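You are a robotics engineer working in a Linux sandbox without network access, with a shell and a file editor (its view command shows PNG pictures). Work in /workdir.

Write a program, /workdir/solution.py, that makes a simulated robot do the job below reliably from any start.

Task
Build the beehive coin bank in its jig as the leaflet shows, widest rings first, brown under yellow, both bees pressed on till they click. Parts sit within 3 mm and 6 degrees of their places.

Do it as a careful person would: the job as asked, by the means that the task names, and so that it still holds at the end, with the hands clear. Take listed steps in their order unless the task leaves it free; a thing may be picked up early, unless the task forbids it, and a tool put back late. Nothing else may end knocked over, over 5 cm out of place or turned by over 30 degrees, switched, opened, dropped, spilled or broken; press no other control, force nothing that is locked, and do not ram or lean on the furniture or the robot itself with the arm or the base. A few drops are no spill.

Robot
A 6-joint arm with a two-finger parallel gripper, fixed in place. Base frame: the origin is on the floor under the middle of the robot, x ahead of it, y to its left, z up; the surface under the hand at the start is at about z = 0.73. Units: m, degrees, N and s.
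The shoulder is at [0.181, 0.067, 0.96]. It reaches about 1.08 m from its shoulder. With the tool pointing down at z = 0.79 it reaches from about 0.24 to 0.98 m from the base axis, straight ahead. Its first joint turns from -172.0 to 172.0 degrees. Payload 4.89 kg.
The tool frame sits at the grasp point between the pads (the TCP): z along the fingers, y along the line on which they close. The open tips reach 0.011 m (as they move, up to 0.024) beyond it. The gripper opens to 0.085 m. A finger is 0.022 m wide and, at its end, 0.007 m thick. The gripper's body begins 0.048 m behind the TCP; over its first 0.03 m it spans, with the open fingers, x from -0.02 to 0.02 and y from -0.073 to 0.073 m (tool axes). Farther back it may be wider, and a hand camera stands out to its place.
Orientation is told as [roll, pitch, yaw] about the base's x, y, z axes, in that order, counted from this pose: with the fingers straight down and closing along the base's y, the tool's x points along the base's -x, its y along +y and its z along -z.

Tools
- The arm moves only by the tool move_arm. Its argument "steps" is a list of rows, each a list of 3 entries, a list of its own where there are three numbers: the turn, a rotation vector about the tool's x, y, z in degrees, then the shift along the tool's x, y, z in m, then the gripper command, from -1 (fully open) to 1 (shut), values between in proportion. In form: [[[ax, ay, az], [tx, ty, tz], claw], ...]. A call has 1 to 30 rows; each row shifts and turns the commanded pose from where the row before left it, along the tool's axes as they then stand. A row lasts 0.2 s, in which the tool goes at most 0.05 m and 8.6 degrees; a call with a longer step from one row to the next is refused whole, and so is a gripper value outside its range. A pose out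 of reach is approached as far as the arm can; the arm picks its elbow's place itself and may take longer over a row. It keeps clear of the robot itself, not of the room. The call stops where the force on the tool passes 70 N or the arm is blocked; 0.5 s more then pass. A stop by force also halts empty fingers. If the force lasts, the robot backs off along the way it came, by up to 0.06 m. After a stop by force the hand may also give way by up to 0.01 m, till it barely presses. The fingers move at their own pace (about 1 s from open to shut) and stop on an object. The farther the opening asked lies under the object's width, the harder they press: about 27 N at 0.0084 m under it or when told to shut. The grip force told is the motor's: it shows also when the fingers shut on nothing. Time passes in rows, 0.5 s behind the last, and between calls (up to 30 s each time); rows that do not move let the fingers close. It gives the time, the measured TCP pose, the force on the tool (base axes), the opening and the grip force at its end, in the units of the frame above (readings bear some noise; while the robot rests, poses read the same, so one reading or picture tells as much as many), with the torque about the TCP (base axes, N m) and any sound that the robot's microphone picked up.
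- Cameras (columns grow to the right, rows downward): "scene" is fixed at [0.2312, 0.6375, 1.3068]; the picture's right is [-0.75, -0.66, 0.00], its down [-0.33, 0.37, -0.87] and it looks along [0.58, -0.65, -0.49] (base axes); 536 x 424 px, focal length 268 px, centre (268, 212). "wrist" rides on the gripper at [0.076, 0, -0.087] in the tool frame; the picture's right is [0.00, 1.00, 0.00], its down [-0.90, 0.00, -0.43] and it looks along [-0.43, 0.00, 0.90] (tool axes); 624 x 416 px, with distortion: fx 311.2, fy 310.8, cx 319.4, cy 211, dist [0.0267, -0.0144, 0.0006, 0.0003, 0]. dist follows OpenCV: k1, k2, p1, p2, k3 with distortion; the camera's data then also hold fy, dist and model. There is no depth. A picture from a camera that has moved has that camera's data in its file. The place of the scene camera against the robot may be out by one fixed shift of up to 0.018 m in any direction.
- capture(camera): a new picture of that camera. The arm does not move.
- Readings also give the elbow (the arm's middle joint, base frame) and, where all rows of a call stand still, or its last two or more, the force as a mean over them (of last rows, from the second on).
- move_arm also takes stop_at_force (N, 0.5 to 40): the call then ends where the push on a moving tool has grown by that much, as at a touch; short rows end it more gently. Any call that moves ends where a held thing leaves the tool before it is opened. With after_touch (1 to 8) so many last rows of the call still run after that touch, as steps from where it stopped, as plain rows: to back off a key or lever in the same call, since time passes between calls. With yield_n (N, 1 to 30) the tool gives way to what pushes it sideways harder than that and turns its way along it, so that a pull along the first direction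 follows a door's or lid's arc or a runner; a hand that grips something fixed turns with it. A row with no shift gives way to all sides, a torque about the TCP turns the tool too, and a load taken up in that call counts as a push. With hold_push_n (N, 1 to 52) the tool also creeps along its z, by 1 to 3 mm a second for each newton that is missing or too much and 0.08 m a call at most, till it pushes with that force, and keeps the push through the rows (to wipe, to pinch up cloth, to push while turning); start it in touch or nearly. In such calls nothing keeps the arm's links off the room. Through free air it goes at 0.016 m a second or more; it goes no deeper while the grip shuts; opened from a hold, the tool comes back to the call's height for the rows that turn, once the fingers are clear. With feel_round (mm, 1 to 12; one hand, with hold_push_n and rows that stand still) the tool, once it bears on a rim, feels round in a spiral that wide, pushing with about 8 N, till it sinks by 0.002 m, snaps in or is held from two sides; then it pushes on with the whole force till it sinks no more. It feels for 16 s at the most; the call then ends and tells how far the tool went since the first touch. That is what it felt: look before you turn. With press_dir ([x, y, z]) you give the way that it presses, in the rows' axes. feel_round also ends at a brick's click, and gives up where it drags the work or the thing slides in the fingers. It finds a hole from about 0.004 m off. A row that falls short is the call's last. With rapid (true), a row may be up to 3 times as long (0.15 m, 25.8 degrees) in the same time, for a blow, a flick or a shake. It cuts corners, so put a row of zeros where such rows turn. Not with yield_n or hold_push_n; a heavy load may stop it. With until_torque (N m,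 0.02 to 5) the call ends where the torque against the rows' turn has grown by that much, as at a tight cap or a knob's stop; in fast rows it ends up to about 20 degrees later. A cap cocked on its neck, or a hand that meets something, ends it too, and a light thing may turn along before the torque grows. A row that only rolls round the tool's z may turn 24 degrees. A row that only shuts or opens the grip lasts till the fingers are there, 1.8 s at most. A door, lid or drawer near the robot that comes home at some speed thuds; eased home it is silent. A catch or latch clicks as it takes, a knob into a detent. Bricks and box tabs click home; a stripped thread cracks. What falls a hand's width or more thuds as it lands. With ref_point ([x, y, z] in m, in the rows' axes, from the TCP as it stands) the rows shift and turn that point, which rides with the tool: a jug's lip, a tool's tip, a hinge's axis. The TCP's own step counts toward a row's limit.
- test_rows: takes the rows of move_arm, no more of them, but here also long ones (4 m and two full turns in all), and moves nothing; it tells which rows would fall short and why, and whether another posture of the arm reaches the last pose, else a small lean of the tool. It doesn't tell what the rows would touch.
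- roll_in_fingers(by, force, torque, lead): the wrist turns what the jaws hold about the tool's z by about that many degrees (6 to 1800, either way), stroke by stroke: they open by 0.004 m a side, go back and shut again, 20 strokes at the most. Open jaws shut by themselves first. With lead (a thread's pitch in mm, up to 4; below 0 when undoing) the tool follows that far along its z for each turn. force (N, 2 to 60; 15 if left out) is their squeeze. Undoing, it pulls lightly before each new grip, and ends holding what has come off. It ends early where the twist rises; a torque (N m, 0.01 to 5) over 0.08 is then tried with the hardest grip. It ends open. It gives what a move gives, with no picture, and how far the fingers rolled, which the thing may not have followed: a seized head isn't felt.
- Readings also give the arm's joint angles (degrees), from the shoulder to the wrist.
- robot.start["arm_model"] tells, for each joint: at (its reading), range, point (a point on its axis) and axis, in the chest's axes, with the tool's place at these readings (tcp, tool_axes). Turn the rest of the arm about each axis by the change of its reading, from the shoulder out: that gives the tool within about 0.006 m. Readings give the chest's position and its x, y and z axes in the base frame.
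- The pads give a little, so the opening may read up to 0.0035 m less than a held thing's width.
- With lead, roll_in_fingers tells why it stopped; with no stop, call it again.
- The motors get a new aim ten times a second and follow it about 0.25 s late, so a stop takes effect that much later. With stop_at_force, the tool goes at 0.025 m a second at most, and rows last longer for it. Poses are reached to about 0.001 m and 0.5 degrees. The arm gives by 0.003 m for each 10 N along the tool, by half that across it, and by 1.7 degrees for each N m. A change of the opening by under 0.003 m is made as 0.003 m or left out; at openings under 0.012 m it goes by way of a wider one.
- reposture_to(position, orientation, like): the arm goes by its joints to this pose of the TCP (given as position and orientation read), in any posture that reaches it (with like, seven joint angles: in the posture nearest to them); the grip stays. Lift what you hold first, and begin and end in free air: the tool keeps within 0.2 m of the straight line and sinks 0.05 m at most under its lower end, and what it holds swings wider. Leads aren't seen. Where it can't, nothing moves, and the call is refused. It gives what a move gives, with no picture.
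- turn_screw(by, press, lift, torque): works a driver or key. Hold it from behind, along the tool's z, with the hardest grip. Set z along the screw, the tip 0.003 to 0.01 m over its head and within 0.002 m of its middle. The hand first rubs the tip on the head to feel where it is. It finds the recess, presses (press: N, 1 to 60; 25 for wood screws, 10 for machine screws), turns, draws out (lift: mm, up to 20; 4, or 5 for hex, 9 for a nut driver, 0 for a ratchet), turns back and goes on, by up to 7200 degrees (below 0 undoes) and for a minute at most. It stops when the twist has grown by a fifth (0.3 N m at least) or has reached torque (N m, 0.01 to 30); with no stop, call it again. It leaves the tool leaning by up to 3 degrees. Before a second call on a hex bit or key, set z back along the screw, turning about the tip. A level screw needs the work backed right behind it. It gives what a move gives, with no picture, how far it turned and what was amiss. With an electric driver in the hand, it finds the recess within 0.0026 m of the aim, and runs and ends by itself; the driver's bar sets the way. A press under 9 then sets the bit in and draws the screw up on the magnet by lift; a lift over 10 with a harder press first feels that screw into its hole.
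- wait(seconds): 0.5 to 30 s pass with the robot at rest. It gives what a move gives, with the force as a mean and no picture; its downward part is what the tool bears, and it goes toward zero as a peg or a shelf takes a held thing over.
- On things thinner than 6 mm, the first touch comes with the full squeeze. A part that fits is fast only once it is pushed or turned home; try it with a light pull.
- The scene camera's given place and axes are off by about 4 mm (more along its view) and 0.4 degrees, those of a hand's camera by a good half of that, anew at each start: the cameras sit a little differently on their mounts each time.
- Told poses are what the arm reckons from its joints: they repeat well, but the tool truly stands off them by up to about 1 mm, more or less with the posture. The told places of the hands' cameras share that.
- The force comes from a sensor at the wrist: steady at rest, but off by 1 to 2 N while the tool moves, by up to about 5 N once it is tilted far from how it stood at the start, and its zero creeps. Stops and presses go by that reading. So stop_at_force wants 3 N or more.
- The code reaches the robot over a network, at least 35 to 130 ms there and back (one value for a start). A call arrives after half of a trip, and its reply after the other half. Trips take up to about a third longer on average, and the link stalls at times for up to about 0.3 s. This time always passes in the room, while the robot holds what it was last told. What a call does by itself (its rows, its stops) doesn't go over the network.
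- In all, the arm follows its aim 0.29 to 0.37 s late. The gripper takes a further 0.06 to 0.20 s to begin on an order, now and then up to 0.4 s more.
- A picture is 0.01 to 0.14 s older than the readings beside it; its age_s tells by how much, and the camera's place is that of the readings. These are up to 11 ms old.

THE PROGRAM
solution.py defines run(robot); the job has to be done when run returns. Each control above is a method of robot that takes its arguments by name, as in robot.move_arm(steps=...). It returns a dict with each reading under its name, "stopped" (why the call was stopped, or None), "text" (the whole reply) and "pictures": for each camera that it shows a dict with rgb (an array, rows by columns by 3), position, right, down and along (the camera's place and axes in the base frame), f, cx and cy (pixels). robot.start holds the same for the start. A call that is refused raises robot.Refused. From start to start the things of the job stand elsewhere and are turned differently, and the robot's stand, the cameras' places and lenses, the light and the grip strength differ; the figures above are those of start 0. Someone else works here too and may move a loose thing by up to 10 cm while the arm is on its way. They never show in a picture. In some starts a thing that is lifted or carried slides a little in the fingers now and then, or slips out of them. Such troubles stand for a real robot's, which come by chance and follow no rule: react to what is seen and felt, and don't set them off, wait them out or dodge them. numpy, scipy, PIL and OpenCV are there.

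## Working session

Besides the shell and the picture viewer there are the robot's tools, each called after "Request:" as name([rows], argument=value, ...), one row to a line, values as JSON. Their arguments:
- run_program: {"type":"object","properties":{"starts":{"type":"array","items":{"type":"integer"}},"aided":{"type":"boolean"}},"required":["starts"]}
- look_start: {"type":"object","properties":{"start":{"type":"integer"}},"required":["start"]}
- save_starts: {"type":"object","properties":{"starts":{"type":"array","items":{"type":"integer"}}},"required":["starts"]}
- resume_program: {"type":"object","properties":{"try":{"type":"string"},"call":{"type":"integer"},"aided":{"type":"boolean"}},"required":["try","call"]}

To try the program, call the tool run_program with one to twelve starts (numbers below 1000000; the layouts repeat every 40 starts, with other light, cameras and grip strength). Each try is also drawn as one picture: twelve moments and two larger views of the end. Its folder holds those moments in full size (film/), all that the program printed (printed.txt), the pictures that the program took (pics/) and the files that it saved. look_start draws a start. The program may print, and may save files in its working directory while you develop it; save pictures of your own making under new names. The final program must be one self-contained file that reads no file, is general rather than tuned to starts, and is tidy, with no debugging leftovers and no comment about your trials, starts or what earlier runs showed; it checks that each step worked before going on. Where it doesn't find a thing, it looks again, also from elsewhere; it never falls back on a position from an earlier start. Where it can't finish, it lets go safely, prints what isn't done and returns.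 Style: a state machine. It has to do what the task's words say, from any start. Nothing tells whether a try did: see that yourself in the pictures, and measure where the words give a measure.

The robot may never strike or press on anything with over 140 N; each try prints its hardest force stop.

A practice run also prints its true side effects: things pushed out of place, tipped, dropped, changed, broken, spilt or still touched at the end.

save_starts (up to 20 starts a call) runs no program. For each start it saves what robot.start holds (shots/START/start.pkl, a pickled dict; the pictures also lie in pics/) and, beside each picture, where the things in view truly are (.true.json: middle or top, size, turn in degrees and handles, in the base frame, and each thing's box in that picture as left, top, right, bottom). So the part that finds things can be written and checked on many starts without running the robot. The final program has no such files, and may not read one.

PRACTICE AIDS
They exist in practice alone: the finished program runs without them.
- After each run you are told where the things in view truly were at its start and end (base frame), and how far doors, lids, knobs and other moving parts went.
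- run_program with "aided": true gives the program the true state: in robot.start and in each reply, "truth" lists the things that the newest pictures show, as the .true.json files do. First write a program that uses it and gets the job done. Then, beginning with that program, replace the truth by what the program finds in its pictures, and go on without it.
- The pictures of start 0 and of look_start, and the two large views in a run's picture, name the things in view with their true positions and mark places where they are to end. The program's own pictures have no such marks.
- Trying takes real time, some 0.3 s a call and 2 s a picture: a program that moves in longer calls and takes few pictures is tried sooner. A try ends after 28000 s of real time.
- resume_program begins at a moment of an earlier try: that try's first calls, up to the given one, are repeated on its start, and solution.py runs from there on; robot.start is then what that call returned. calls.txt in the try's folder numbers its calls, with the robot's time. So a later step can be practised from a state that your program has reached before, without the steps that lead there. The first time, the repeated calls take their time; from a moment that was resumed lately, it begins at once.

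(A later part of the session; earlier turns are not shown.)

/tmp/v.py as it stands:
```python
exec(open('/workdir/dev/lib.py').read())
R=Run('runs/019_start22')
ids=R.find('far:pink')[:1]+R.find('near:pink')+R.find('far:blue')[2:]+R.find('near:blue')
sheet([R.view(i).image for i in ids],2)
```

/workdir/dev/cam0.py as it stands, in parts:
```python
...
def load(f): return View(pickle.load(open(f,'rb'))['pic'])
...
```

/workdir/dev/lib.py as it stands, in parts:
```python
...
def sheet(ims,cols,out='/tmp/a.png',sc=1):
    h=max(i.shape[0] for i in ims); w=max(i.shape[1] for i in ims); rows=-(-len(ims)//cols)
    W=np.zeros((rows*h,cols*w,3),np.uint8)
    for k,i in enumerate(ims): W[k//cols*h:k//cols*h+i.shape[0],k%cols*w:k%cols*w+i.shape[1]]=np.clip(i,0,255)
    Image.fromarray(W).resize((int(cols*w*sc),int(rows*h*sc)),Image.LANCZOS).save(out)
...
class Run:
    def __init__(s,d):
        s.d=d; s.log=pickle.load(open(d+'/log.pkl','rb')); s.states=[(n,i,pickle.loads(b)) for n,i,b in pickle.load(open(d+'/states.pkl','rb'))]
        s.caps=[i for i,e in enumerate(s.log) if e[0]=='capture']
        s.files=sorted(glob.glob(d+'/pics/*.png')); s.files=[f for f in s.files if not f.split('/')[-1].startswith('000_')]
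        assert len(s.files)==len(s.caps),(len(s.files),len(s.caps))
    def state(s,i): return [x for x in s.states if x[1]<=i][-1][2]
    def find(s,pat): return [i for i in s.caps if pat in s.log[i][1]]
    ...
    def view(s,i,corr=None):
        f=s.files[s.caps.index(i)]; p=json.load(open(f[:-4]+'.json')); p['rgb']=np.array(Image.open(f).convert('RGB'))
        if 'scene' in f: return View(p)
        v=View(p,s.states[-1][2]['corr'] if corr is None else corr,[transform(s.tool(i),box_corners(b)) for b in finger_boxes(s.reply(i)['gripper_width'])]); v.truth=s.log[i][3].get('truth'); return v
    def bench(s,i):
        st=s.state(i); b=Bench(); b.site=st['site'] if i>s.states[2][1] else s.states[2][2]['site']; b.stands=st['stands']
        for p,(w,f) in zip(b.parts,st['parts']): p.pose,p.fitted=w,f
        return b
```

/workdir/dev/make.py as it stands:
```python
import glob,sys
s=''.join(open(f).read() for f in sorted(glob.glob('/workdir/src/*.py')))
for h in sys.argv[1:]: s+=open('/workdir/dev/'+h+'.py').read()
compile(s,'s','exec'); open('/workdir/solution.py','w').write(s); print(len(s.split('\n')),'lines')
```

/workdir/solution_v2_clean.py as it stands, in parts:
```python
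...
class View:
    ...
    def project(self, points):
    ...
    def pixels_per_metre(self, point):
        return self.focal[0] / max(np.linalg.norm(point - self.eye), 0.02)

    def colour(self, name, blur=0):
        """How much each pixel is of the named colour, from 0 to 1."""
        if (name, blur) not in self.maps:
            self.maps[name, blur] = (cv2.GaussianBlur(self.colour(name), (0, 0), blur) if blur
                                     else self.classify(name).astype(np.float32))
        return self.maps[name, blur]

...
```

View /tmp/a.png

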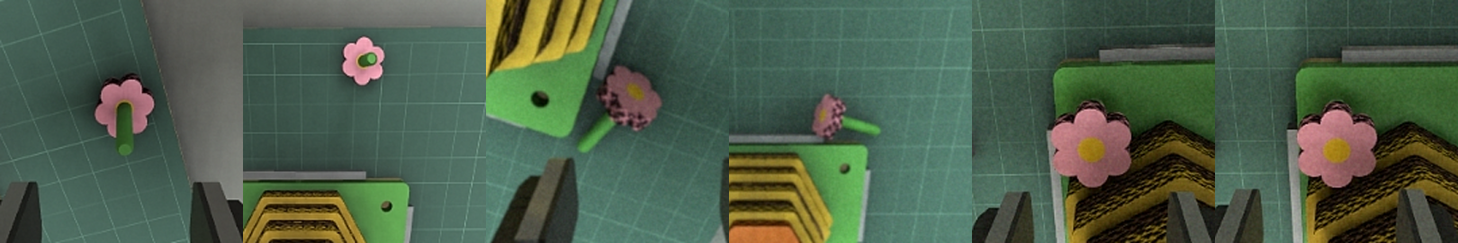

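```bash
cd /workdir && ls runs/019_start22/pics | head -8; sed -i "s/        assert len(s.files)==len(s.caps)/        s.files=s.files[len(s.files)-len(s.caps):]\n        assert len(s.files)==len(s.caps)/" dev/lib.py; sed -i "s/b.site=st\['site'\] if i>s.states\[2\]\[1\] else s.states\[2\]\[2\]\['site'\]/b.site=st['site'] if st['site'] is not None and (i>s.states[2][1] or s.states[0][0]!='find_plinth') else s.states[3][2]['site']/" dev/lib.py; python3 /tmp/v.py
```

```text
190_wrist.json
190_wrist.png
193_wrist.json
193_wrist.png
196_wrist.json
196_wrist.png
207_wrist.json
207_wrist.png
```

View /tmp/a.png

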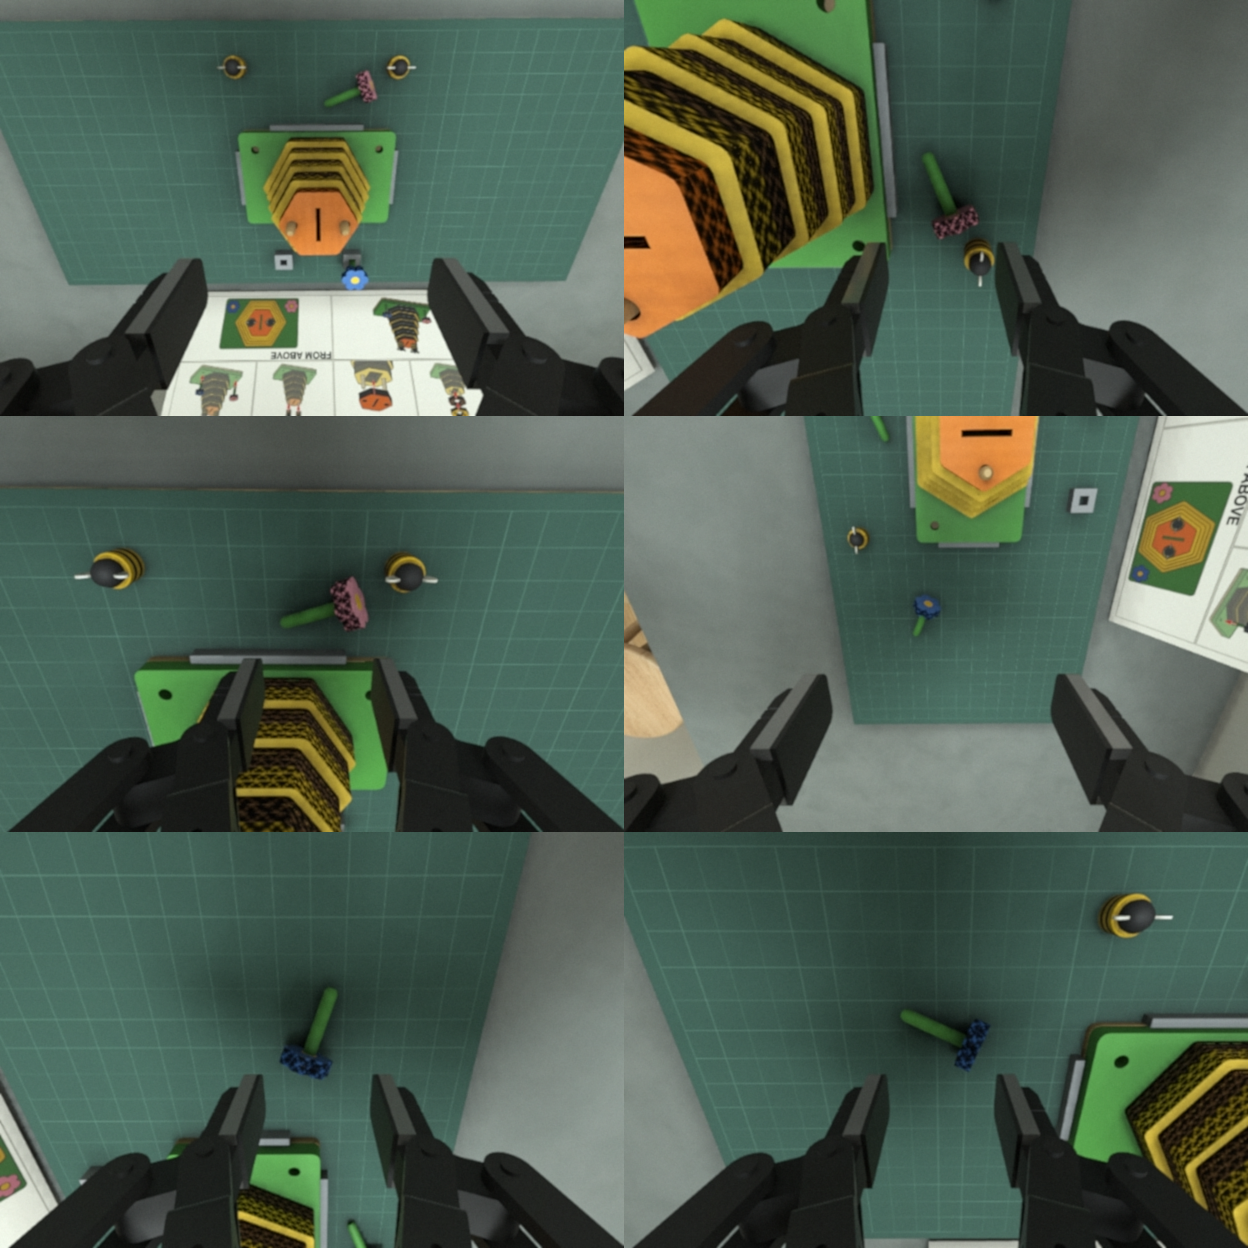

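```bash
cd /workdir && python3 dev/make.py hook
```

```text
1346 lines
```

Request:
run_program(starts=[25,26,27,28,29,30,31,32,33,34], aided=true)

```text
start 25: the program ran to its end; ended at 423 s after 247 calls; force stops 0; side effects: none; picture: runs/020_start25/film.png
truly, at the start (base frame, m): widest brown ring middle [0.835, -0.233, 0.756], turned -90.0 degrees; widest yellow ring middle [0.835, 0.333, 0.756], turned -90.0 degrees; wide brown ring middle [0.898, 0.222, 0.756], turned -90.0 degrees; wide yellow ring middle [0.898, -0.122, 0.756], turned -90.0 degrees; narrow brown ring middle [0.75, -0.122, 0.756], turned -90.0 degrees; narrow yellow ring middle [0.75, 0.222, 0.756], turned -90.0 degrees; narrowest brown ring middle [0.69, 0.333, 0.756], turned -90.0 degrees; narrowest yellow ring middle [0.69, -0.233, 0.756], turned -90.0 degrees; slotted hive roof middle [0.672, 0.05, 0.756], turned -90.0 degrees; pink card flower middle [0.905, 0.005, 0.776], turned -90.0 degrees; blue card flower middle [0.905, 0.095, 0.776], turned -90.0 degrees; bee cap middle [0.672, 0.132, 0.763], turned -90.0 degrees; bee cap middle [0.672, -0.032, 0.763], turned -90.0 degrees; hive plinth middle [0.79, 0.05, 0.82], turned -90.0 degrees; beehive board middle [0.79, 0.05, 0.747], turned -90.0 degrees
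truly, at the end (base frame, m): widest brown ring middle [0.79, 0.049, 0.774], turned -90.0 degrees; widest yellow ring middle [0.79, 0.049, 0.786], turned -90.0 degrees; wide brown ring middle [0.79, 0.049, 0.798], turned -90.0 degrees; wide yellow ring middle [0.79, 0.049, 0.81], turned -90.0 degrees; narrow brown ring middle [0.79, 0.049, 0.822], turned -90.0 degrees; narrow yellow ring middle [0.79, 0.049, 0.834], turned -90.0 degrees; narrowest brown ring middle [0.79, 0.049, 0.846], turned -90.0 degrees; narrowest yellow ring middle [0.79, 0.049, 0.858], turned -90.0 degrees; slotted hive roof middle [0.79, 0.049, 0.87], turned -90.0 degrees; pink card flower middle [0.754, 0.117, 0.782], turned -90.0 degrees; blue card flower middle [0.754, -0.019, 0.782], turned -90.0 degrees; bee cap middle [0.79, 0.072, 0.891], turned -90.0 degrees; bee cap middle [0.79, 0.028, 0.891], turned -91.0 degrees; hive plinth middle [0.79, 0.05, 0.82], turned -90.0 degrees; beehive board middle [0.79, 0.05, 0.747], turned -90.0 degrees
wide brown ring fin gra car rec sea fin gra car ali ins ver nex
last: ins fin None []

start 26: the program ran to its end; ended at 417 s after 197 calls; force stops 0; side effects: none; picture: runs/020_start26/film.png
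truly, at the start (base frame, m): widest brown ring middle [0.835, -0.233, 0.756], turned -90.0 degrees; widest yellow ring middle [0.835, 0.333, 0.756], turned -90.0 degrees; wide brown ring middle [0.898, 0.222, 0.756], turned -90.0 degrees; wide yellow ring middle [0.898, -0.122, 0.756], turned -90.0 degrees; narrow brown ring middle [0.75, -0.122, 0.756], turned -90.0 degrees; narrow yellow ring middle [0.75, 0.222, 0.756], turned -90.0 degrees; narrowest brown ring middle [0.69, 0.333, 0.756], turned -90.0 degrees; narrowest yellow ring middle [0.69, -0.233, 0.756], turned -90.0 degrees; slotted hive roof middle [0.672, 0.05, 0.756], turned -90.0 degrees; pink card flower middle [0.905, 0.005, 0.776], turned -90.0 degrees; blue card flower middle [0.905, 0.095, 0.776], turned -90.0 degrees; bee cap middle [0.672, 0.132, 0.763], turned -90.0 degrees; bee cap middle [0.672, -0.032, 0.763], turned -90.0 degrees; hive plinth middle [0.79, 0.05, 0.82], turned -90.0 degrees; beehive board middle [0.79, 0.05, 0.747], turned -90.0 degrees
truly, at the end (base frame, m): widest brown ring middle [0.821, -0.233, 0.756], turned -84.0 degrees; widest yellow ring middle [0.835, 0.333, 0.756], turned -90.0 degrees; wide brown ring middle [0.898, 0.222, 0.756], turned -90.0 degrees; wide yellow ring middle [0.898, -0.122, 0.756], turned -90.0 degrees; narrow brown ring middle [0.75, -0.122, 0.756], turned -90.0 degrees; narrow yellow ring middle [0.75, 0.222, 0.756], turned -90.0 degrees; narrowest brown ring middle [0.69, 0.333, 0.756], turned -90.0 degrees; narrowest yellow ring middle [0.69, -0.233, 0.756], turned -90.0 degrees; slotted hive roof middle [0.672, 0.05, 0.756], turned -90.0 degrees; pink card flower middle [0.905, 0.005, 0.776], turned -90.0 degrees; blue card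 flower middle [0.905, 0.095, 0.776], turned -90.0 degrees; bee cap middle [0.672, 0.132, 0.763], turned -90.0 degrees; bee cap middle [0.672, -0.032, 0.763], turned -90.0 degrees; hive plinth middle [0.79, 0.05, 0.82], turned -90.0 degrees; beehive board middle [0.79, 0.05, 0.747], turned -90.0 degrees
last: fin gra fin gra fin gra fin gra fin gra fin gra fin gra fin gra fin gra fin gra fin gra fin gra fin gra fin gra fin gra fin gra fin gra fin gra fin gra fin gra fin fin the widest brown ring could not be fitted ['widest brown ring']

start 27: the program ran to its end; ended at 377 s after 233 calls; force stops 0; side effects: none; picture: runs/020_start27/film.png
truly, at the start (base frame, m): widest brown ring middle [0.835, -0.233, 0.756], turned -90.0 degrees; widest yellow ring middle [0.835, 0.333, 0.756], turned -90.0 degrees; wide brown ring middle [0.898, 0.222, 0.756], turned -90.0 degrees; wide yellow ring middle [0.898, -0.122, 0.756], turned -90.0 degrees; narrow brown ring middle [0.75, -0.122, 0.756], turned -90.0 degrees; narrow yellow ring middle [0.75, 0.222, 0.756], turned -90.0 degrees; narrowest brown ring middle [0.69, 0.333, 0.756], turned -90.0 degrees; narrowest yellow ring middle [0.69, -0.233, 0.756], turned -90.0 degrees; slotted hive roof middle [0.672, 0.05, 0.756], turned -90.0 degrees; pink card flower middle [0.905, 0.005, 0.776], turned -90.0 degrees; blue card flower middle [0.905, 0.095, 0.776], turned -90.0 degrees; bee cap middle [0.672, 0.132, 0.763], turned -90.0 degrees; bee cap middle [0.672, -0.032, 0.763], turned -90.0 degrees
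truly, at the end (base frame, m): widest brown ring middle [0.791, 0.05, 0.774], turned -90.0 degrees; widest yellow ring middle [0.791, 0.05, 0.786], turned -90.0 degrees; wide brown ring middle [0.791, 0.049, 0.798], turned -90.0 degrees; wide yellow ring middle [0.791, 0.05, 0.81], turned -90.0 degrees; narrow brown ring middle [0.791, 0.049, 0.822], turned -90.0 degrees; narrow yellow ring middle [0.791, 0.05, 0.834], turned -90.0 degrees; narrowest brown ring middle [0.79, 0.049, 0.846], turned -90.0 degrees; narrowest yellow ring middle [0.791, 0.05, 0.858], turned -90.0 degrees; slotted hive roof middle [0.791, 0.05, 0.87], turned -90.0 degrees; pink card flower middle [0.754, 0.117, 0.782], turned -90.0 degrees; blue card flower middle [0.754, -0.019, 0.782], turned -90.0 degrees; bee cap middle [0.79, 0.072, 0.891], turned -90.0 degrees; bee cap middle [0.79, 0.028, 0.891], turned -90.0 degrees; hive plinth middle [0.79, 0.05, 0.82], turned -90.0 degrees; beehive board middle [0.79, 0.05, 0.747], turned -90.0 degrees
last: ins fin None []

start 28: the program ran to its end; ended at 397 s after 236 calls; force stops 0; side effects: none; picture: runs/020_start28/film.png
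truly, at the start (base frame, m): widest brown ring middle [0.885, -0.283, 0.756], turned -90.0 degrees; widest yellow ring middle [0.885, 0.283, 0.756], turned -90.0 degrees; wide brown ring middle [0.948, 0.172, 0.756], turned -90.0 degrees; wide yellow ring middle [0.948, -0.172, 0.756], turned -90.0 degrees; narrow brown ring middle [0.8, -0.172, 0.756], turned -90.0 degrees; narrow yellow ring middle [0.8, 0.172, 0.756], turned -90.0 degrees; narrowest brown ring middle [0.74, 0.283, 0.756], turned -90.0 degrees; narrowest yellow ring middle [0.74, -0.283, 0.756], turned -90.0 degrees; slotted hive roof middle [0.722, 0.0, 0.756], turned -90.0 degrees; pink card flower middle [0.955, -0.045, 0.776], turned -90.0 degrees; blue card flower middle [0.955, 0.045, 0.776], turned -90.0 degrees; bee cap middle [0.722, 0.082, 0.763], turned -90.0 degrees; bee cap middle [0.722, -0.082, 0.763], turned -90.0 degrees; hive plinth middle [0.84, 0.0, 0.82], turned -90.0 degrees; beehive board middle [0.84, 0.0, 0.747], turned -90.0 degrees
truly, at the end (base frame, m): widest brown ring middle [0.84, 0.001, 0.774], turned -90.0 degrees; widest yellow ring middle [0.84, 0.001, 0.786], turned -90.0 degrees; wide brown ring middle [0.84, 0.0, 0.798], turned -90.0 degrees; wide yellow ring middle [0.84, 0.0, 0.81], turned -90.0 degrees; narrow brown ring middle [0.841, 0.001, 0.822], turned -90.0 degrees; narrow yellow ring middle [0.84, 0.001, 0.834], turned -90.0 degrees; narrowest brown ring middle [0.84, 0.001, 0.846], turned -90.0 degrees; narrowest yellow ring middle [0.84, 0.001, 0.858], turned -90.0 degrees; slotted hive roof middle [0.84, 0.001, 0.87], turned -90.0 degrees; pink card flower middle [0.803, 0.069, 0.782], turned -90.0 degrees; blue card flower middle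 [0.804, -0.068, 0.782], turned -90.0 degrees; bee cap middle [0.84, 0.023, 0.891], turned -90.0 degrees; bee cap middle [0.84, -0.021, 0.891], turned -89.0 degrees; hive plinth middle [0.84, 0.001, 0.82], turned -90.0 degrees; beehive board middle [0.84, 0.0, 0.747], turned -90.0 degrees
widest yellow ring fin fin gra car ali ins ver nex
last: ins fin None []

start 29: the program ran to its end; ended at 383 s after 233 calls; force stops 0; side effects: none; picture: runs/020_start29/film.png
truly, at the start (base frame, m): widest brown ring middle [0.885, -0.233, 0.756], turned -90.0 degrees; widest yellow ring middle [0.885, 0.333, 0.756], turned -90.0 degrees; wide brown ring middle [0.948, 0.222, 0.756], turned -90.0 degrees; wide yellow ring middle [0.948, -0.122, 0.756], turned -90.0 degrees; narrow brown ring middle [0.8, -0.122, 0.756], turned -90.0 degrees; narrow yellow ring middle [0.8, 0.222, 0.756], turned -90.0 degrees; narrowest brown ring middle [0.74, 0.333, 0.756], turned -90.0 degrees; narrowest yellow ring middle [0.74, -0.233, 0.756], turned -90.0 degrees; slotted hive roof middle [0.722, 0.05, 0.756], turned -90.0 degrees; pink card flower middle [0.955, 0.005, 0.776], turned -90.0 degrees; blue card flower middle [0.955, 0.095, 0.776], turned -90.0 degrees; bee cap middle [0.722, 0.132, 0.763], turned -90.0 degrees
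truly, at the end (base frame, m): widest brown ring middle [0.839, 0.049, 0.774], turned -90.0 degrees; widest yellow ring middle [0.839, 0.049, 0.786], turned -90.0 degrees; wide brown ring middle [0.84, 0.049, 0.798], turned -90.0 degrees; wide yellow ring middle [0.84, 0.049, 0.81], turned -90.0 degrees; narrow brown ring middle [0.84, 0.05, 0.822], turned -90.0 degrees; narrow yellow ring middle [0.84, 0.049, 0.834], turned -90.0 degrees; narrowest brown ring middle [0.84, 0.049, 0.846], turned -90.0 degrees; narrowest yellow ring middle [0.839, 0.05, 0.858], turned -90.0 degrees; slotted hive roof middle [0.839, 0.049, 0.87], turned -90.0 degrees; pink card flower middle [0.804, 0.118, 0.782], turned -89.0 degrees; blue card flower middle [0.804, -0.018, 0.782], turned -90.0 degrees; bee cap middle [0.84, 0.072, 0.891], turned -90.0 degrees; bee cap middle [0.84, 0.028, 0.891], turned -90.0 degrees; hive plinth middle [0.84, 0.05, 0.82], turned -90.0 degrees; beehive board middle [0.84, 0.05, 0.747], turned -90.0 degrees
last: ins fin None []

start 30: the program ran to its end; ended at 413 s after 249 calls; force stops 0; side effects: none; picture: runs/020_start30/film.png
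truly, at the start (base frame, m): widest brown ring middle [0.785, -0.333, 0.756], turned -90.0 degrees; widest yellow ring middle [0.785, 0.233, 0.756], turned -90.0 degrees; wide brown ring middle [0.848, 0.122, 0.756], turned -90.0 degrees; wide yellow ring middle [0.848, -0.222, 0.756], turned -90.0 degrees; narrow brown ring middle [0.7, -0.222, 0.756], turned -90.0 degrees; narrow yellow ring middle [0.7, 0.122, 0.756], turned -90.0 degrees; narrowest brown ring middle [0.64, 0.233, 0.756], turned -90.0 degrees; narrowest yellow ring middle [0.64, -0.333, 0.756], turned -90.0 degrees; slotted hive roof middle [0.622, -0.05, 0.756], turned -90.0 degrees; pink card flower middle [0.855, -0.095, 0.776], turned -90.0 degrees; blue card flower middle [0.855, -0.005, 0.776], turned -90.0 degrees; bee cap middle [0.622, 0.032, 0.763], turned -90.0 degrees; bee cap middle [0.622, -0.132, 0.763], turned -90.0 degrees
truly, at the end (base frame, m): widest brown ring middle [0.74, -0.051, 0.774], turned -90.0 degrees; widest yellow ring middle [0.74, -0.05, 0.786], turned -90.0 degrees; wide brown ring middle [0.74, -0.05, 0.798], turned -90.0 degrees; wide yellow ring middle [0.74, -0.05, 0.81], turned -90.0 degrees; narrow brown ring middle [0.74, -0.05, 0.822], turned -90.0 degrees; narrow yellow ring middle [0.74, -0.051, 0.834], turned -90.0 degrees; narrowest brown ring middle [0.74, -0.051, 0.846], turned -90.0 degrees; narrowest yellow ring middle [0.74, -0.051, 0.858], turned -90.0 degrees; slotted hive roof middle [0.74, -0.05, 0.87], turned -90.0 degrees; pink card flower middle [0.704, 0.018, 0.782], turned -90.0 degrees; blue card flower middle [0.704, -0.118, 0.782], turned -90.0 degrees; bee cap middle [0.74, -0.028, 0.891], turned -90.0 degrees; bee cap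 middle [0.74, -0.072, 0.891], turned -90.0 degrees; hive plinth middle [0.74, -0.05, 0.82], turned -90.0 degrees; beehive board middle [0.74, -0.05, 0.747], turned -90.0 degrees
narrowest yellow ring fin gra car rec sea fin gra car ali ins ver nex
last: ins fin None []

start 31: the program ran to its end; ended at 386 s after 232 calls; force stops 0; side effects: none; picture: runs/020_start31/film.png
truly, at the start (base frame, m): widest brown ring middle [0.835, -0.233, 0.756], turned -90.0 degrees; widest yellow ring middle [0.835, 0.333, 0.756], turned -90.0 degrees; wide brown ring middle [0.898, 0.222, 0.756], turned -90.0 degrees; wide yellow ring middle [0.898, -0.122, 0.756], turned -90.0 degrees; narrow brown ring middle [0.75, -0.122, 0.756], turned -90.0 degrees; narrow yellow ring middle [0.75, 0.222, 0.756], turned -90.0 degrees; narrowest brown ring middle [0.69, 0.333, 0.756], turned -90.0 degrees; narrowest yellow ring middle [0.69, -0.233, 0.756], turned -90.0 degrees; slotted hive roof middle [0.672, 0.05, 0.756], turned -90.0 degrees; pink card flower middle [0.905, 0.005, 0.776], turned -90.0 degrees; blue card flower middle [0.905, 0.095, 0.776], turned -90.0 degrees; bee cap middle [0.672, 0.132, 0.763], turned -90.0 degrees; bee cap middle [0.672, -0.032, 0.763], turned -90.0 degrees; hive plinth middle [0.79, 0.05, 0.82], turned -90.0 degrees; beehive board middle [0.79, 0.05, 0.747], turned -90.0 degrees
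truly, at the end (base frame, m): widest brown ring middle [0.791, 0.05, 0.774], turned -90.0 degrees; widest yellow ring middle [0.791, 0.049, 0.786], turned -90.0 degrees; wide brown ring middle [0.791, 0.049, 0.798], turned -91.0 degrees; wide yellow ring middle [0.791, 0.049, 0.81], turned -90.0 degrees; narrow brown ring middle [0.791, 0.05, 0.822], turned -90.0 degrees; narrow yellow ring middle [0.791, 0.049, 0.834], turned -90.0 degrees; narrowest brown ring middle [0.79, 0.05, 0.846], turned -90.0 degrees; narrowest yellow ring middle [0.791, 0.049, 0.858], turned -90.0 degrees; slotted hive roof middle [0.791, 0.049, 0.87], turned -90.0 degrees; pink card flower middle [0.754, 0.118, 0.782], turned -90.0 degrees; blue card flower middle [0.755, -0.018, 0.782], turned -90.0 degrees; bee cap middle [0.79, 0.072, 0.891], turned -90.0 degrees; bee cap middle [0.79, 0.028, 0.891], turned -90.0 degrees; hive plinth middle [0.79, 0.05, 0.82], turned -90.0 degrees; beehive board middle [0.79, 0.05, 0.747], turned -90.0 degrees
last: ins fin None []

start 32: the program ran to its end; ended at 388 s after 243 calls; force stops 0; side effects: none; picture: runs/020_start32/film.png
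truly, at the start (base frame, m): widest brown ring middle [0.835, -0.233, 0.756], turned -90.0 degrees; widest yellow ring middle [0.835, 0.333, 0.756], turned -90.0 degrees; wide brown ring middle [0.898, 0.222, 0.756], turned -90.0 degrees; wide yellow ring middle [0.898, -0.122, 0.756], turned -90.0 degrees; narrow brown ring middle [0.75, -0.122, 0.756], turned -90.0 degrees; narrow yellow ring middle [0.75, 0.222, 0.756], turned -90.0 degrees; narrowest brown ring middle [0.69, 0.333, 0.756], turned -90.0 degrees; narrowest yellow ring middle [0.69, -0.233, 0.756], turned -90.0 degrees; slotted hive roof middle [0.672, 0.05, 0.756], turned -90.0 degrees; pink card flower middle [0.905, 0.005, 0.776], turned -90.0 degrees; blue card flower middle [0.905, 0.095, 0.776], turned -90.0 degrees; bee cap middle [0.672, 0.132, 0.763], turned -90.0 degrees; bee cap middle [0.672, -0.032, 0.763], turned -90.0 degrees
truly, at the end (base frame, m): widest brown ring middle [0.79, 0.051, 0.774], turned -90.0 degrees; widest yellow ring middle [0.79, 0.05, 0.786], turned -90.0 degrees; wide brown ring middle [0.79, 0.049, 0.798], turned -90.0 degrees; wide yellow ring middle [0.79, 0.051, 0.81], turned -90.0 degrees; narrow brown ring middle [0.79, 0.05, 0.822], turned -90.0 degrees; narrow yellow ring middle [0.79, 0.05, 0.834], turned -90.0 degrees; narrowest brown ring middle [0.79, 0.049, 0.846], turned -90.0 degrees; narrowest yellow ring middle [0.791, 0.05, 0.858], turned -90.0 degrees; slotted hive roof middle [0.79, 0.05, 0.87], turned -90.0 degrees; pink card flower middle [0.754, 0.118, 0.782], turned -90.0 degrees; blue card flower middle [0.754, -0.018, 0.782], turned -90.0 degrees; bee cap middle [0.79, 0.072, 0.891], turned -90.0 degrees; bee cap middle [0.79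, 0.028, 0.891], turned -91.0 degrees; hive plinth middle [0.79, 0.05, 0.82], turned -90.0 degrees; beehive board middle [0.79, 0.05, 0.747], turned -90.0 degrees
narrow brown ring fin gra fin fin gra car ali ins ver nex
last: ins fin None []

start 33: the program ran to its end; ended at 384 s after 236 calls; force stops 0; side effects: none; picture: runs/020_start33/film.png
truly, at the start (base frame, m): widest brown ring middle [0.835, -0.233, 0.756], turned -90.0 degrees; widest yellow ring middle [0.835, 0.333, 0.756], turned -90.0 degrees; wide brown ring middle [0.898, 0.222, 0.756], turned -90.0 degrees; wide yellow ring middle [0.898, -0.122, 0.756], turned -90.0 degrees; narrow brown ring middle [0.75, -0.122, 0.756], turned -90.0 degrees; narrow yellow ring middle [0.75, 0.222, 0.756], turned -90.0 degrees; narrowest brown ring middle [0.69, 0.333, 0.756], turned -90.0 degrees; narrowest yellow ring middle [0.69, -0.233, 0.756], turned -90.0 degrees; slotted hive roof middle [0.672, 0.05, 0.756], turned -90.0 degrees; pink card flower middle [0.905, 0.005, 0.776], turned -90.0 degrees; blue card flower middle [0.905, 0.095, 0.776], turned -90.0 degrees; bee cap middle [0.672, 0.132, 0.763], turned -90.0 degrees; bee cap middle [0.672, -0.032, 0.763], turned -90.0 degrees
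truly, at the end (base frame, m): widest brown ring middle [0.791, 0.05, 0.774], turned -90.0 degrees; widest yellow ring middle [0.79, 0.05, 0.786], turned -90.0 degrees; wide brown ring middle [0.79, 0.051, 0.798], turned -90.0 degrees; wide yellow ring middle [0.79, 0.05, 0.81], turned -90.0 degrees; narrow brown ring middle [0.79, 0.05, 0.822], turned -90.0 degrees; narrow yellow ring middle [0.79, 0.05, 0.834], turned -90.0 degrees; narrowest brown ring middle [0.79, 0.05, 0.846], turned -90.0 degrees; narrowest yellow ring middle [0.79, 0.049, 0.858], turned -90.0 degrees; slotted hive roof middle [0.791, 0.05, 0.87], turned -90.0 degrees; pink card flower middle [0.755, 0.119, 0.782], turned -90.0 degrees; blue card flower middle [0.754, -0.018, 0.782], turned -90.0 degrees; bee cap middle [0.79, 0.072, 0.891], turned -90.0 degrees; bee cap middle [0.79, 0.028, 0.891], turned -90.0 degrees; hive plinth middle [0.79, 0.05, 0.82], turned -90.0 degrees; beehive board middle [0.79, 0.05, 0.747], turned -90.0 degrees
roof fin fin gra car ali ins ver nex
last: ins fin None []

start 34: the program ran to its end; ended at 433 s after 197 calls; force stops 0; side effects: none; picture: runs/020_start34/film.png
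truly, at the start (base frame, m): widest brown ring middle [0.885, -0.233, 0.756], turned -90.0 degrees; widest yellow ring middle [0.885, 0.333, 0.756], turned -90.0 degrees; wide brown ring middle [0.948, 0.222, 0.756], turned -90.0 degrees; wide yellow ring middle [0.948, -0.122, 0.756], turned -90.0 degrees; narrow brown ring middle [0.8, -0.122, 0.756], turned -90.0 degrees; narrow yellow ring middle [0.8, 0.222, 0.756], turned -90.0 degrees; narrowest brown ring middle [0.74, 0.333, 0.756], turned -90.0 degrees; narrowest yellow ring middle [0.74, -0.233, 0.756], turned -90.0 degrees; slotted hive roof middle [0.722, 0.05, 0.756], turned -90.0 degrees; pink card flower middle [0.955, 0.005, 0.776], turned -90.0 degrees; blue card flower middle [0.955, 0.095, 0.776], turned -90.0 degrees; bee cap middle [0.722, 0.132, 0.763], turned -90.0 degrees; bee cap middle [0.722, -0.032, 0.763], turned -90.0 degrees
truly, at the end (base frame, m): widest brown ring middle [0.878, -0.232, 0.756], turned -98.0 degrees; widest yellow ring middle [0.885, 0.333, 0.756], turned -90.0 degrees; wide brown ring middle [0.948, 0.222, 0.756], turned -90.0 degrees; wide yellow ring middle [0.948, -0.122, 0.756], turned -90.0 degrees; narrow brown ring middle [0.8, -0.122, 0.756], turned -90.0 degrees; narrow yellow ring middle [0.8, 0.222, 0.756], turned -90.0 degrees; narrowest brown ring middle [0.74, 0.333, 0.756], turned -90.0 degrees; narrowest yellow ring middle [0.74, -0.233, 0.756], turned -90.0 degrees; slotted hive roof middle [0.722, 0.05, 0.756], turned -90.0 degrees; pink card flower middle [0.955, 0.005, 0.776], turned -90.0 degrees; blue card flower middle [0.955, 0.095, 0.776], turned -90.0 degrees; bee cap middle [0.722, 0.132, 0.763], turned -90.0 degrees; bee cap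 middle [0.722, -0.032, 0.763], turned -90.0 degrees; hive plinth middle [0.84, 0.05, 0.82], turned -90.0 degrees; beehive board middle [0.84, 0.05, 0.747], turned -90.0 degrees
last: fin gra fin gra fin gra fin gra fin gra fin gra fin gra fin gra fin gra fin gra fin gra fin gra fin gra fin gra fin gra fin gra fin gra fin gra fin gra fin gra fin fin the widest brown ring could not be fitted ['widest brown ring']
```

```bash
cd /workdir && for s in 26 34; do head -16 runs/020_start$s/trace.txt | cut -c1-170; done; python3 - <<'E'
import pickle
for s in (26,34):
    L=pickle.load(open(f'runs/020_start{s}/log.pkl','rb'))
    n=0
    for i,e in enumerate(L):
        if e[1].startswith('grasp') and e[0]=='move_arm':
            r=e[3]; print(s,i,len(e[2]['steps']),e[2]['steps'][-1][2],r['position'],r['gripper_width'],r['finger_force'],r['wrist_force'],r['stopped']); n+=1
            if n>9: break
E
```

```text
   1    0.0 cpu 1.1 find_plinth:                     w85.2 f0.0  
  12   23.6 cpu 2.4 calibrate:                       w0.0 f15.1 site [789.1  51.2 744.9] 0.34 mount [-0.9 -1.1  0.4] [ 0.5  0.5 -4.2] 
  16   32.5 cpu 0.9 feel_height:                     w0.0 f15.1 site [789.1  51.3 749.3] 0.36 mount [-0.9  0.7 -3.6] [ 0.4  0.6 -4.3] 
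  16   32.5 cpu23.4 survey:                          w0.0 f15.1 + + + + + + + + + + + + + 
  16   32.5 cpu 0.0 next_part:                       w0.0 f15.1  
  19   61.7 cpu 0.5 find:widest brown ring           w28.8 f0.0 err [-0.8  1.5 -0.7] yaw 0.3 tilt 0.0/0 
  25   74.5 cpu 0.2 grasp:widest brown ring          w29.6 f0.2  
  28   77.0 cpu 0.4 find:widest brown ring           w29.6 f0.1 err [-1.2  0.4 -0.7] yaw 0.4 tilt 0.0/0 
  34   90.4 cpu 0.2 grasp:widest brown ring          w29.6 f0.0  
  37   96.9 cpu 0.5 find:widest brown ring           w29.6 f0.1 err [-0.5  0.7 -0.7] yaw -0.1 tilt 0.0/0 
  43  105.3 cpu 0.2 grasp:widest brown ring          w29.6 f0.0  
  46  111.8 cpu 0.5 find:widest brown ring           w29.6 f0.1 err [-1.   1.3 -0.7] yaw 0.7 tilt 0.0/0 
  52  120.3 cpu 0.2 grasp:widest brown ring          w29.6 f0.1  
  55  126.8 cpu 0.6 find:widest brown ring           w29.6 f0.1 err [-0.7  0.1 -0.7] yaw 0.3 tilt 0.0/0 
  61  139.9 cpu 0.2 grasp:widest brown ring          w29.6 f0.0  
  64  146.4 cpu 0.5 find:widest brown ring           w29.6 f0.0 err [-1.2 -0.3 -0.7] yaw 0.6 tilt 0.0/0 
   1    0.0 cpu 1.1 find_plinth:                     w85.3 f0.1  
  12   23.7 cpu 2.2 calibrate:                       w0.0 f16.2 site [839.9  50.9 748.2] -0.31 mount [ 0.4 -0.3 -0.8] [-0.5  2.   5. ] 
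  16   33.0 cpu 1.0 feel_height:                     w0.0 f15.8 site [839.8  50.9 750.1] -0.32 mount [ 0.4  0.4 -2.5] [-0.5  2.   5. ] 
  16   33.0 cpu25.0 survey:                          w0.0 f15.8 + + + + + + + + + + + + + 
  16   33.0 cpu 0.0 next_part:                       w0.0 f15.8  
  19   63.9 cpu 0.5 find:widest brown ring           w28.8 f0.1 err [-0.1  0.9  0.1] yaw -0.4 tilt 0.0/0 
  25   77.1 cpu 0.2 grasp:widest brown ring          w29.5 f0.0  
  28   79.4 cpu 0.4 find:widest brown ring           w29.5 f0.0 err [-0.6  1.1  0.1] yaw -0.7 tilt 0.0/0 
  34   92.2 cpu 0.2 grasp:widest brown ring          w29.5 f0.1  
  37   98.8 cpu 0.5 find:widest brown ring           w29.5 f0.0 err [-0.6 -0.2  0.1] yaw -0.4 tilt 0.0/0 
  43  112.0 cpu 0.2 grasp:widest brown ring          w29.5 f0.1  
  46  118.5 cpu 0.5 find:widest brown ring           w29.5 f0.0 err [-0.   0.6  0.1] yaw -0.6 tilt 0.0/0 
  52  131.7 cpu 0.2 grasp:widest brown ring          w29.1 f0.0  
  55  138.3 cpu 0.8 find:widest brown ring           w29.1 f0.1 err [-0.1  1.2  0.1] yaw -0.8 tilt 0.0/0 
  61  147.8 cpu 0.2 grasp:widest brown ring          w29.5 f0.1  
  64  154.4 cpu 0.5 find:widest brown ring           w29.5 f0.1 err [0.  1.  0.1] yaw -0.8 tilt 0.0/0 
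26 19 2 0.3105882352941177 [0.7903, -0.2314, 0.8196] 0.0288 0.1 [0.1, 0.1, 0.2] None
26 20 9 0.3105882352941177 [0.7897, -0.2314, 0.7744] 0.0288 0.0 [0.0, 0.2, 0.3] None
26 22 1 0.7505882352941177 [0.7903, -0.2318, 0.7747] 0.0128 3.2 [-0.2, 0.2, 0.0] None
26 23 1 0.3105882352941177 [0.7903, -0.2318, 0.7747] 0.0296 0.1 [-0.4, 0.4, 0.1] None
26 24 3 0.3105882352941177 [0.7901, -0.232, 0.8347] 0.0296 0.2 [0.0, 0.2, -0.3] None
26 28 2 0.3105882352941177 [0.8764, -0.2322, 0.8201] 0.0296 0.0 [-0.6, -0.1, -0.3] None
26 29 10 0.3105882352941177 [0.8766, -0.2318, 0.7749] 0.0296 0.0 [-0.4, 0.3, 0.0] None
26 31 1 0.7505882352941177 [0.8765, -0.2318, 0.775] 0.0128 3.9 [-0.5, 0.0, 0.1] None
26 32 1 0.3105882352941177 [0.8765, -0.2318, 0.775] 0.0296 0.1 [-0.2, 0.2, 0.1] None
26 33 3 0.3105882352941177 [0.876, -0.2326, 0.8348] 0.0296 0.0 [0.1, 0.5, -0.7] None
34 19 2 0.3105882352941177 [0.841, -0.2322, 0.8209] 0.0288 0.1 [0.1, 0.1, 0.5] None
34 20 10 0.3105882352941177 [0.841, -0.2328, 0.7761] 0.0288 0.0 [0.2, 0.1, 0.7] None
34 22 1 0.7505882352941177 [0.841, -0.2328, 0.7762] 0.0127 3.9 [0.6, 0.2, 0.6] None
34 23 1 0.3105882352941177 [0.841, -0.2328, 0.7762] 0.0295 0.0 [0.3, 0.3, 0.7] None
34 24 3 0.3105882352941177 [0.8411, -0.2323, 0.8359] 0.0295 0.0 [0.0, -0.1, -0.2] None
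34 28 2 0.3105882352941177 [0.9285, -0.2323, 0.8209] 0.0295 0.1 [0.3, 0.1, 0.1] None
34 29 10 0.3105882352941177 [0.9283, -0.2324, 0.7762] 0.0295 0.0 [0.0, 0.0, 0.4] None
34 31 1 0.7505882352941177 [0.9283, -0.2324, 0.7764] 0.0127 4.7 [-0.3, 0.2, -0.1] None
34 32 1 0.3105882352941177 [0.9283, -0.2324, 0.7764] 0.0295 0.1 [0.0, 0.3, 0.2] None
34 33 3 0.3105882352941177 [0.9283, -0.2323, 0.8362] 0.0295 0.1 [-0.4, 0.1, -0.4] None
```

```bash
cd /workdir && python3 - <<'E'
import pickle,glob
import numpy as np
for d in sorted(glob.glob('runs/01[37]_*')+glob.glob('runs/020_*')):
    L=pickle.load(open(d+'/log.pkl','rb')); out={}
    for i,e in enumerate(L):
        if e[1].startswith('grasp') and e[0]=='move_arm' and len(e[2]['steps'])==1 and e[2]['steps'][0][2]>[x for x in L[:i] if x[0]=='move_arm'][-1][2]['steps'][-1][2]+0.05:
            k=e[1].split()[-1].split(':')[-1]; out.setdefault(k,[]).append((e[3]['gripper_width']*1000,e[3]['finger_force'],42.5*(1-e[2]['steps'][0][2])))
    shut=[e[3]['finger_force'] for e in L if e[0]=='move_arm' and e[2]['steps'][-1][2]==1][:1]
    print(d[5:],shut,' | '.join(f"{k} c{v[0][2]:.1f} w{np.min(v,0)[0]:.1f}-{np.max(v,0)[0]:.1f} f{np.min(v,0)[1]:.1f}-{np.max(v,0)[1]:.1f}" for k,v in out.items()))
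E
```

```text
013_start10 [25.8] ring c10.6 w12.9-12.9 f17.2-18.4 | roof c56.7 w58.5-58.5 f21.1-21.1 | bee c0.0 w18.2-18.2 f35.5-36.0 | flower c26.0 w22.4-26.2 f1.1-4.8
013_start12 [19.8] ring c10.6 w12.7-12.7 f16.6-17.9 | roof c56.7 w58.3-58.3 f19.4-19.4 | bee c0.0 w18.5-18.5 f25.0-25.2 | flower c26.0 w25.7-26.9 f0.9-2.1
013_start15 [27.5] ring c10.6 w12.9-12.9 f17.1-18.2 | roof c56.7 w58.4-58.4 f16.9-16.9 | bee c0.0 w18.5-18.5 f35.5-35.8 | flower c26.0 w23.8-26.4 f0.7-3.1
013_start16 [34.3] ring c10.6 w10.9-12.9 f0.0-17.7 | roof c56.7 w58.5-58.5 f17.3-17.3 | bee c0.0 w18.3-18.3 f44.8-45.0 | flower c26.0 w22.6-26.5 f1.1-4.8
013_start17 [25.2] ring c10.6 w12.9-12.9 f16.8-18.9 | roof c56.7 w58.5-58.5 f19.3-19.3 | bee c0.0 w18.4-18.4 f31.6-31.6 | flower c26.0 w23.5-26.9 f0.9-3.7
013_start18 [20.7] ring c10.6 w12.8-12.8 f18.5-19.4 | roof c56.7 w58.4-58.4 f17.9-17.9 | bee c0.0 w18.4-18.4 f37.5-38.5 | flower c26.0 w22.8-26.4 f1.1-4.6
013_start19 [32.4] ring c10.6 w12.9-12.9 f15.9-16.8 | roof c56.7 w58.5-58.5 f20.4-20.4 | bee c0.0 w18.5-18.5 f41.4-41.6 | flower c26.0 w23.5-26.3 f1.3-4.0
013_start20 [18.2] ring c10.6 w12.8-12.8 f15.9-17.3 | roof c56.7 w58.4-58.4 f18.0-18.0 | bee c0.0 w18.4-18.4 f22.6-23.0 | flower c26.0 w23.6-26.8 f1.4-4.4
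013_start21 [25.0] ring c10.6 w12.7-12.7 f16.6-18.4 | roof c56.7 w58.3-58.3 f18.6-18.6 | bee c0.0 w18.4-18.4 f31.9-32.1 | flower c26.0 w23.2-26.5 f1.5-4.1
013_start22 [35.7] ring c10.6 w12.8-12.8 f16.6-17.6 | roof c56.7 w58.2-58.2 f16.7-16.7 | bee c0.0 w18.2-18.2 f43.8-43.9 | flower c26.0 w22.4-26.2 f0.5-4.1
013_start23 [17.7] 
013_start24 [19.7] 
017_start12 [19.9] ring c10.6 w12.7-12.7 f16.9-18.2 | roof c56.7 w58.3-58.3 f19.5-19.5 | bee c9.0 w18.5-18.5 f19.6-20.1 | flower c25.9 w25.9-26.9 f1.3-2.7
017_start21 [24.8] ring c10.6 w12.7-12.7 f16.4-17.6 | roof c56.7 w58.3-58.3 f18.4-18.4 | bee c9.0 w18.4-18.4 f26.4-31.1 | flower c25.9 w25.9-26.5 f1.4-1.6
017_start22 [35.7] ring c10.6 w12.8-12.8 f16.1-17.6 | roof c56.7 w58.2-58.2 f16.6-16.6 | bee c9.0 w18.2-18.2 f36.3-42.3 | flower c25.9 w26.2-26.2 f1.4-1.8
017_start23 [18.0] ring c10.6 w12.8-12.8 f16.9-18.2 | roof c56.7 w58.8-58.8 f19.3-19.3 | bee c9.0 w18.4-18.4 f20.7-24.6 | flower c25.9 w26.4-26.8 f1.9-1.9
020_start25 [27.1] ring c10.6 w12.7-12.7 f18.4-19.4 | roof c56.7 w58.3-58.3 f18.0-18.0 | bee c9.0 w18.3-18.3 f31.6-36.1 | flower c25.9 w26.4-26.4 f0.8-0.8
020_start26 [15.4] ring c10.6 w12.8-12.8 f3.2-4.6
020_start27 [26.4] ring c10.6 w12.8-12.8 f18.0-18.8 | roof c56.7 w58.4-58.4 f17.9-17.9 | bee c9.0 w18.4-18.4 f30.6-35.3 | flower c25.9 w26.4-26.4 f1.5-1.6
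020_start28 [29.8] ring c10.6 w12.7-12.7 f15.2-16.5 | roof c56.7 w58.4-58.4 f20.0-20.0 | bee c9.0 w18.5-18.5 f32.2-33.4 | flower c25.9 w26.4-26.8 f1.1-2.1
020_start29 [33.5] ring c10.6 w12.8-12.8 f16.5-17.5 | roof c56.7 w58.4-58.4 f16.5-16.5 | bee c9.0 w18.5-18.5 f36.5-42.4 | flower c25.9 w26.5-26.5 f1.1-1.2
020_start30 [20.7] ring c10.6 w12.8-12.8 f15.5-16.2 | roof c56.7 w58.3-58.3 f15.6-15.6 | bee c9.0 w18.4-18.4 f22.1-26.0 | flower c25.9 w24.8-26.5 f1.1-1.9
020_start31 [24.7] ring c10.6 w12.7-12.7 f16.2-18.0 | roof c56.7 w58.5-58.5 f18.2-18.2 | bee c9.0 w18.5-18.5 f25.4-30.7 | flower c25.9 w25.5-26.5 f0.9-1.8
020_start32 [26.5] ring c10.6 w12.9-12.9 f17.2-17.7 | roof c56.7 w58.5-58.5 f20.9-20.9 | bee c9.0 w18.5-18.5 f27.4-27.7 | flower c25.9 w26.3-26.9 f0.9-1.3
020_start33 [24.2] ring c10.6 w12.8-12.8 f15.6-17.9 | roof c56.7 w58.4-58.4 f17.1-17.1 | bee c9.0 w18.4-18.4 f25.0-29.0 | flower c25.9 w25.6-26.4 f0.9-1.8
020_start34 [15.8] ring c10.6 w12.7-12.7 f3.8-4.9
```

```bash
cd /workdir
python3 - <<'E'
import pickle,glob
import numpy as np
for d in sorted(glob.glob('runs/008_*')+glob.glob('runs/010_*')+glob.glob('runs/01[37]_*')+glob.glob('runs/020_*')):
    try: L=pickle.load(open(d+'/log.pkl','rb'))
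    except Exception: continue
    last=None
    for i,e in enumerate(L):
        if not isinstance(e[3] if len(e)>3 else None,dict): continue
        if 'left the tool' in str(e[3].get('stopped')) and len(e[2]['steps'])>1:
            print(d[5:],e[1],'t',e[3]['clock'],'from',last,'at',e[3]['position'],str(e[3]['stopped'])[:8],'of',len(e[2]['steps']),e[3].get('heard'))
        if 'position' in e[3]: last=e[3]['position']
E
```

```text
008_start0 narrowest yellow ring t 206.3 from [0.6119, -0.2333, 0.7748] at [0.6119, -0.2332, 0.9081] stopped  of 4 None
008_start0 blue card flower t 364.7 from [0.8523, 0.0955, 0.8092] at [0.6582, 0.05, 0.9579] stopped  of 12 None
008_start11 wide brown ring t 69.8 from [0.8095, 0.1722, 0.7743] at [0.8094, 0.1724, 0.9291] stopped  of 4 thud
008_start11 blue card flower t 346.3 from [0.8539, 0.0458, 0.8126] at [0.7282, 0.0169, 0.909] stopped  of 12 None
008_start13 blue card flower t 322.3 from [0.8048, 0.0953, 0.8121] at [0.6981, 0.071, 0.8923] stopped  of 12 None
008_start7 blue card flower t 298.2 from [0.8547, -0.0949, 0.813] at [0.8545, -0.0947, 0.8629] stopped  of 12 None
010_start0 carry:narrowest yellow ring t 238.0 from [0.6122, -0.2321, 0.7754] at [0.6789, -0.0417, 0.9328] stopped  of 15 thud
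013_start21 insert:pink flower t 333.3 from [0.7762, -0.0166, 0.8257] at [0.7755, -0.0172, 0.8383] stopped  of 2 None
020_start25 carry:wide brown ring t 128.2 from [0.8596, 0.2214, 0.7753] at [0.8174, 0.1546, 0.932] stopped  of 13 thud
020_start30 carry:narrowest yellow ring t 253.3 from [0.6128, -0.3329, 0.7749] at [0.6607, -0.1933, 0.9321] stopped  of 15 thud
```

```bash
cd /workdir && cat > /tmp/v.py <<'E'
exec(open('/workdir/dev/lib.py').read())
R=Run('runs/019_start22')
ims=[]
for c,pos in (('pink',(0.648,0.083,0.76)),('blue',(0.686,-0.127,0.76))):
  for i in R.find('far:'+c)+R.find('near:'+c):
    v=R.view(i); q=v.project(np.array(pos)); r=int(0.04*v.pixels_per_metre(np.array(pos)))
    cl=np.stack([v.colour(c),v.colour('stem'),v.colour('black')],-1)*255
    row=[cv2.resize(cv2.getRectSubPix(im.astype(np.float32),(2*r,2*r),tuple(q)),(240,240),interpolation=cv2.INTER_CUBIC) for im in (v.image*1.3,cl)]
    ims.append(np.vstack(row))
sheet(ims,5)
E
python3 /tmp/v.py
```

```text
(no output)
```

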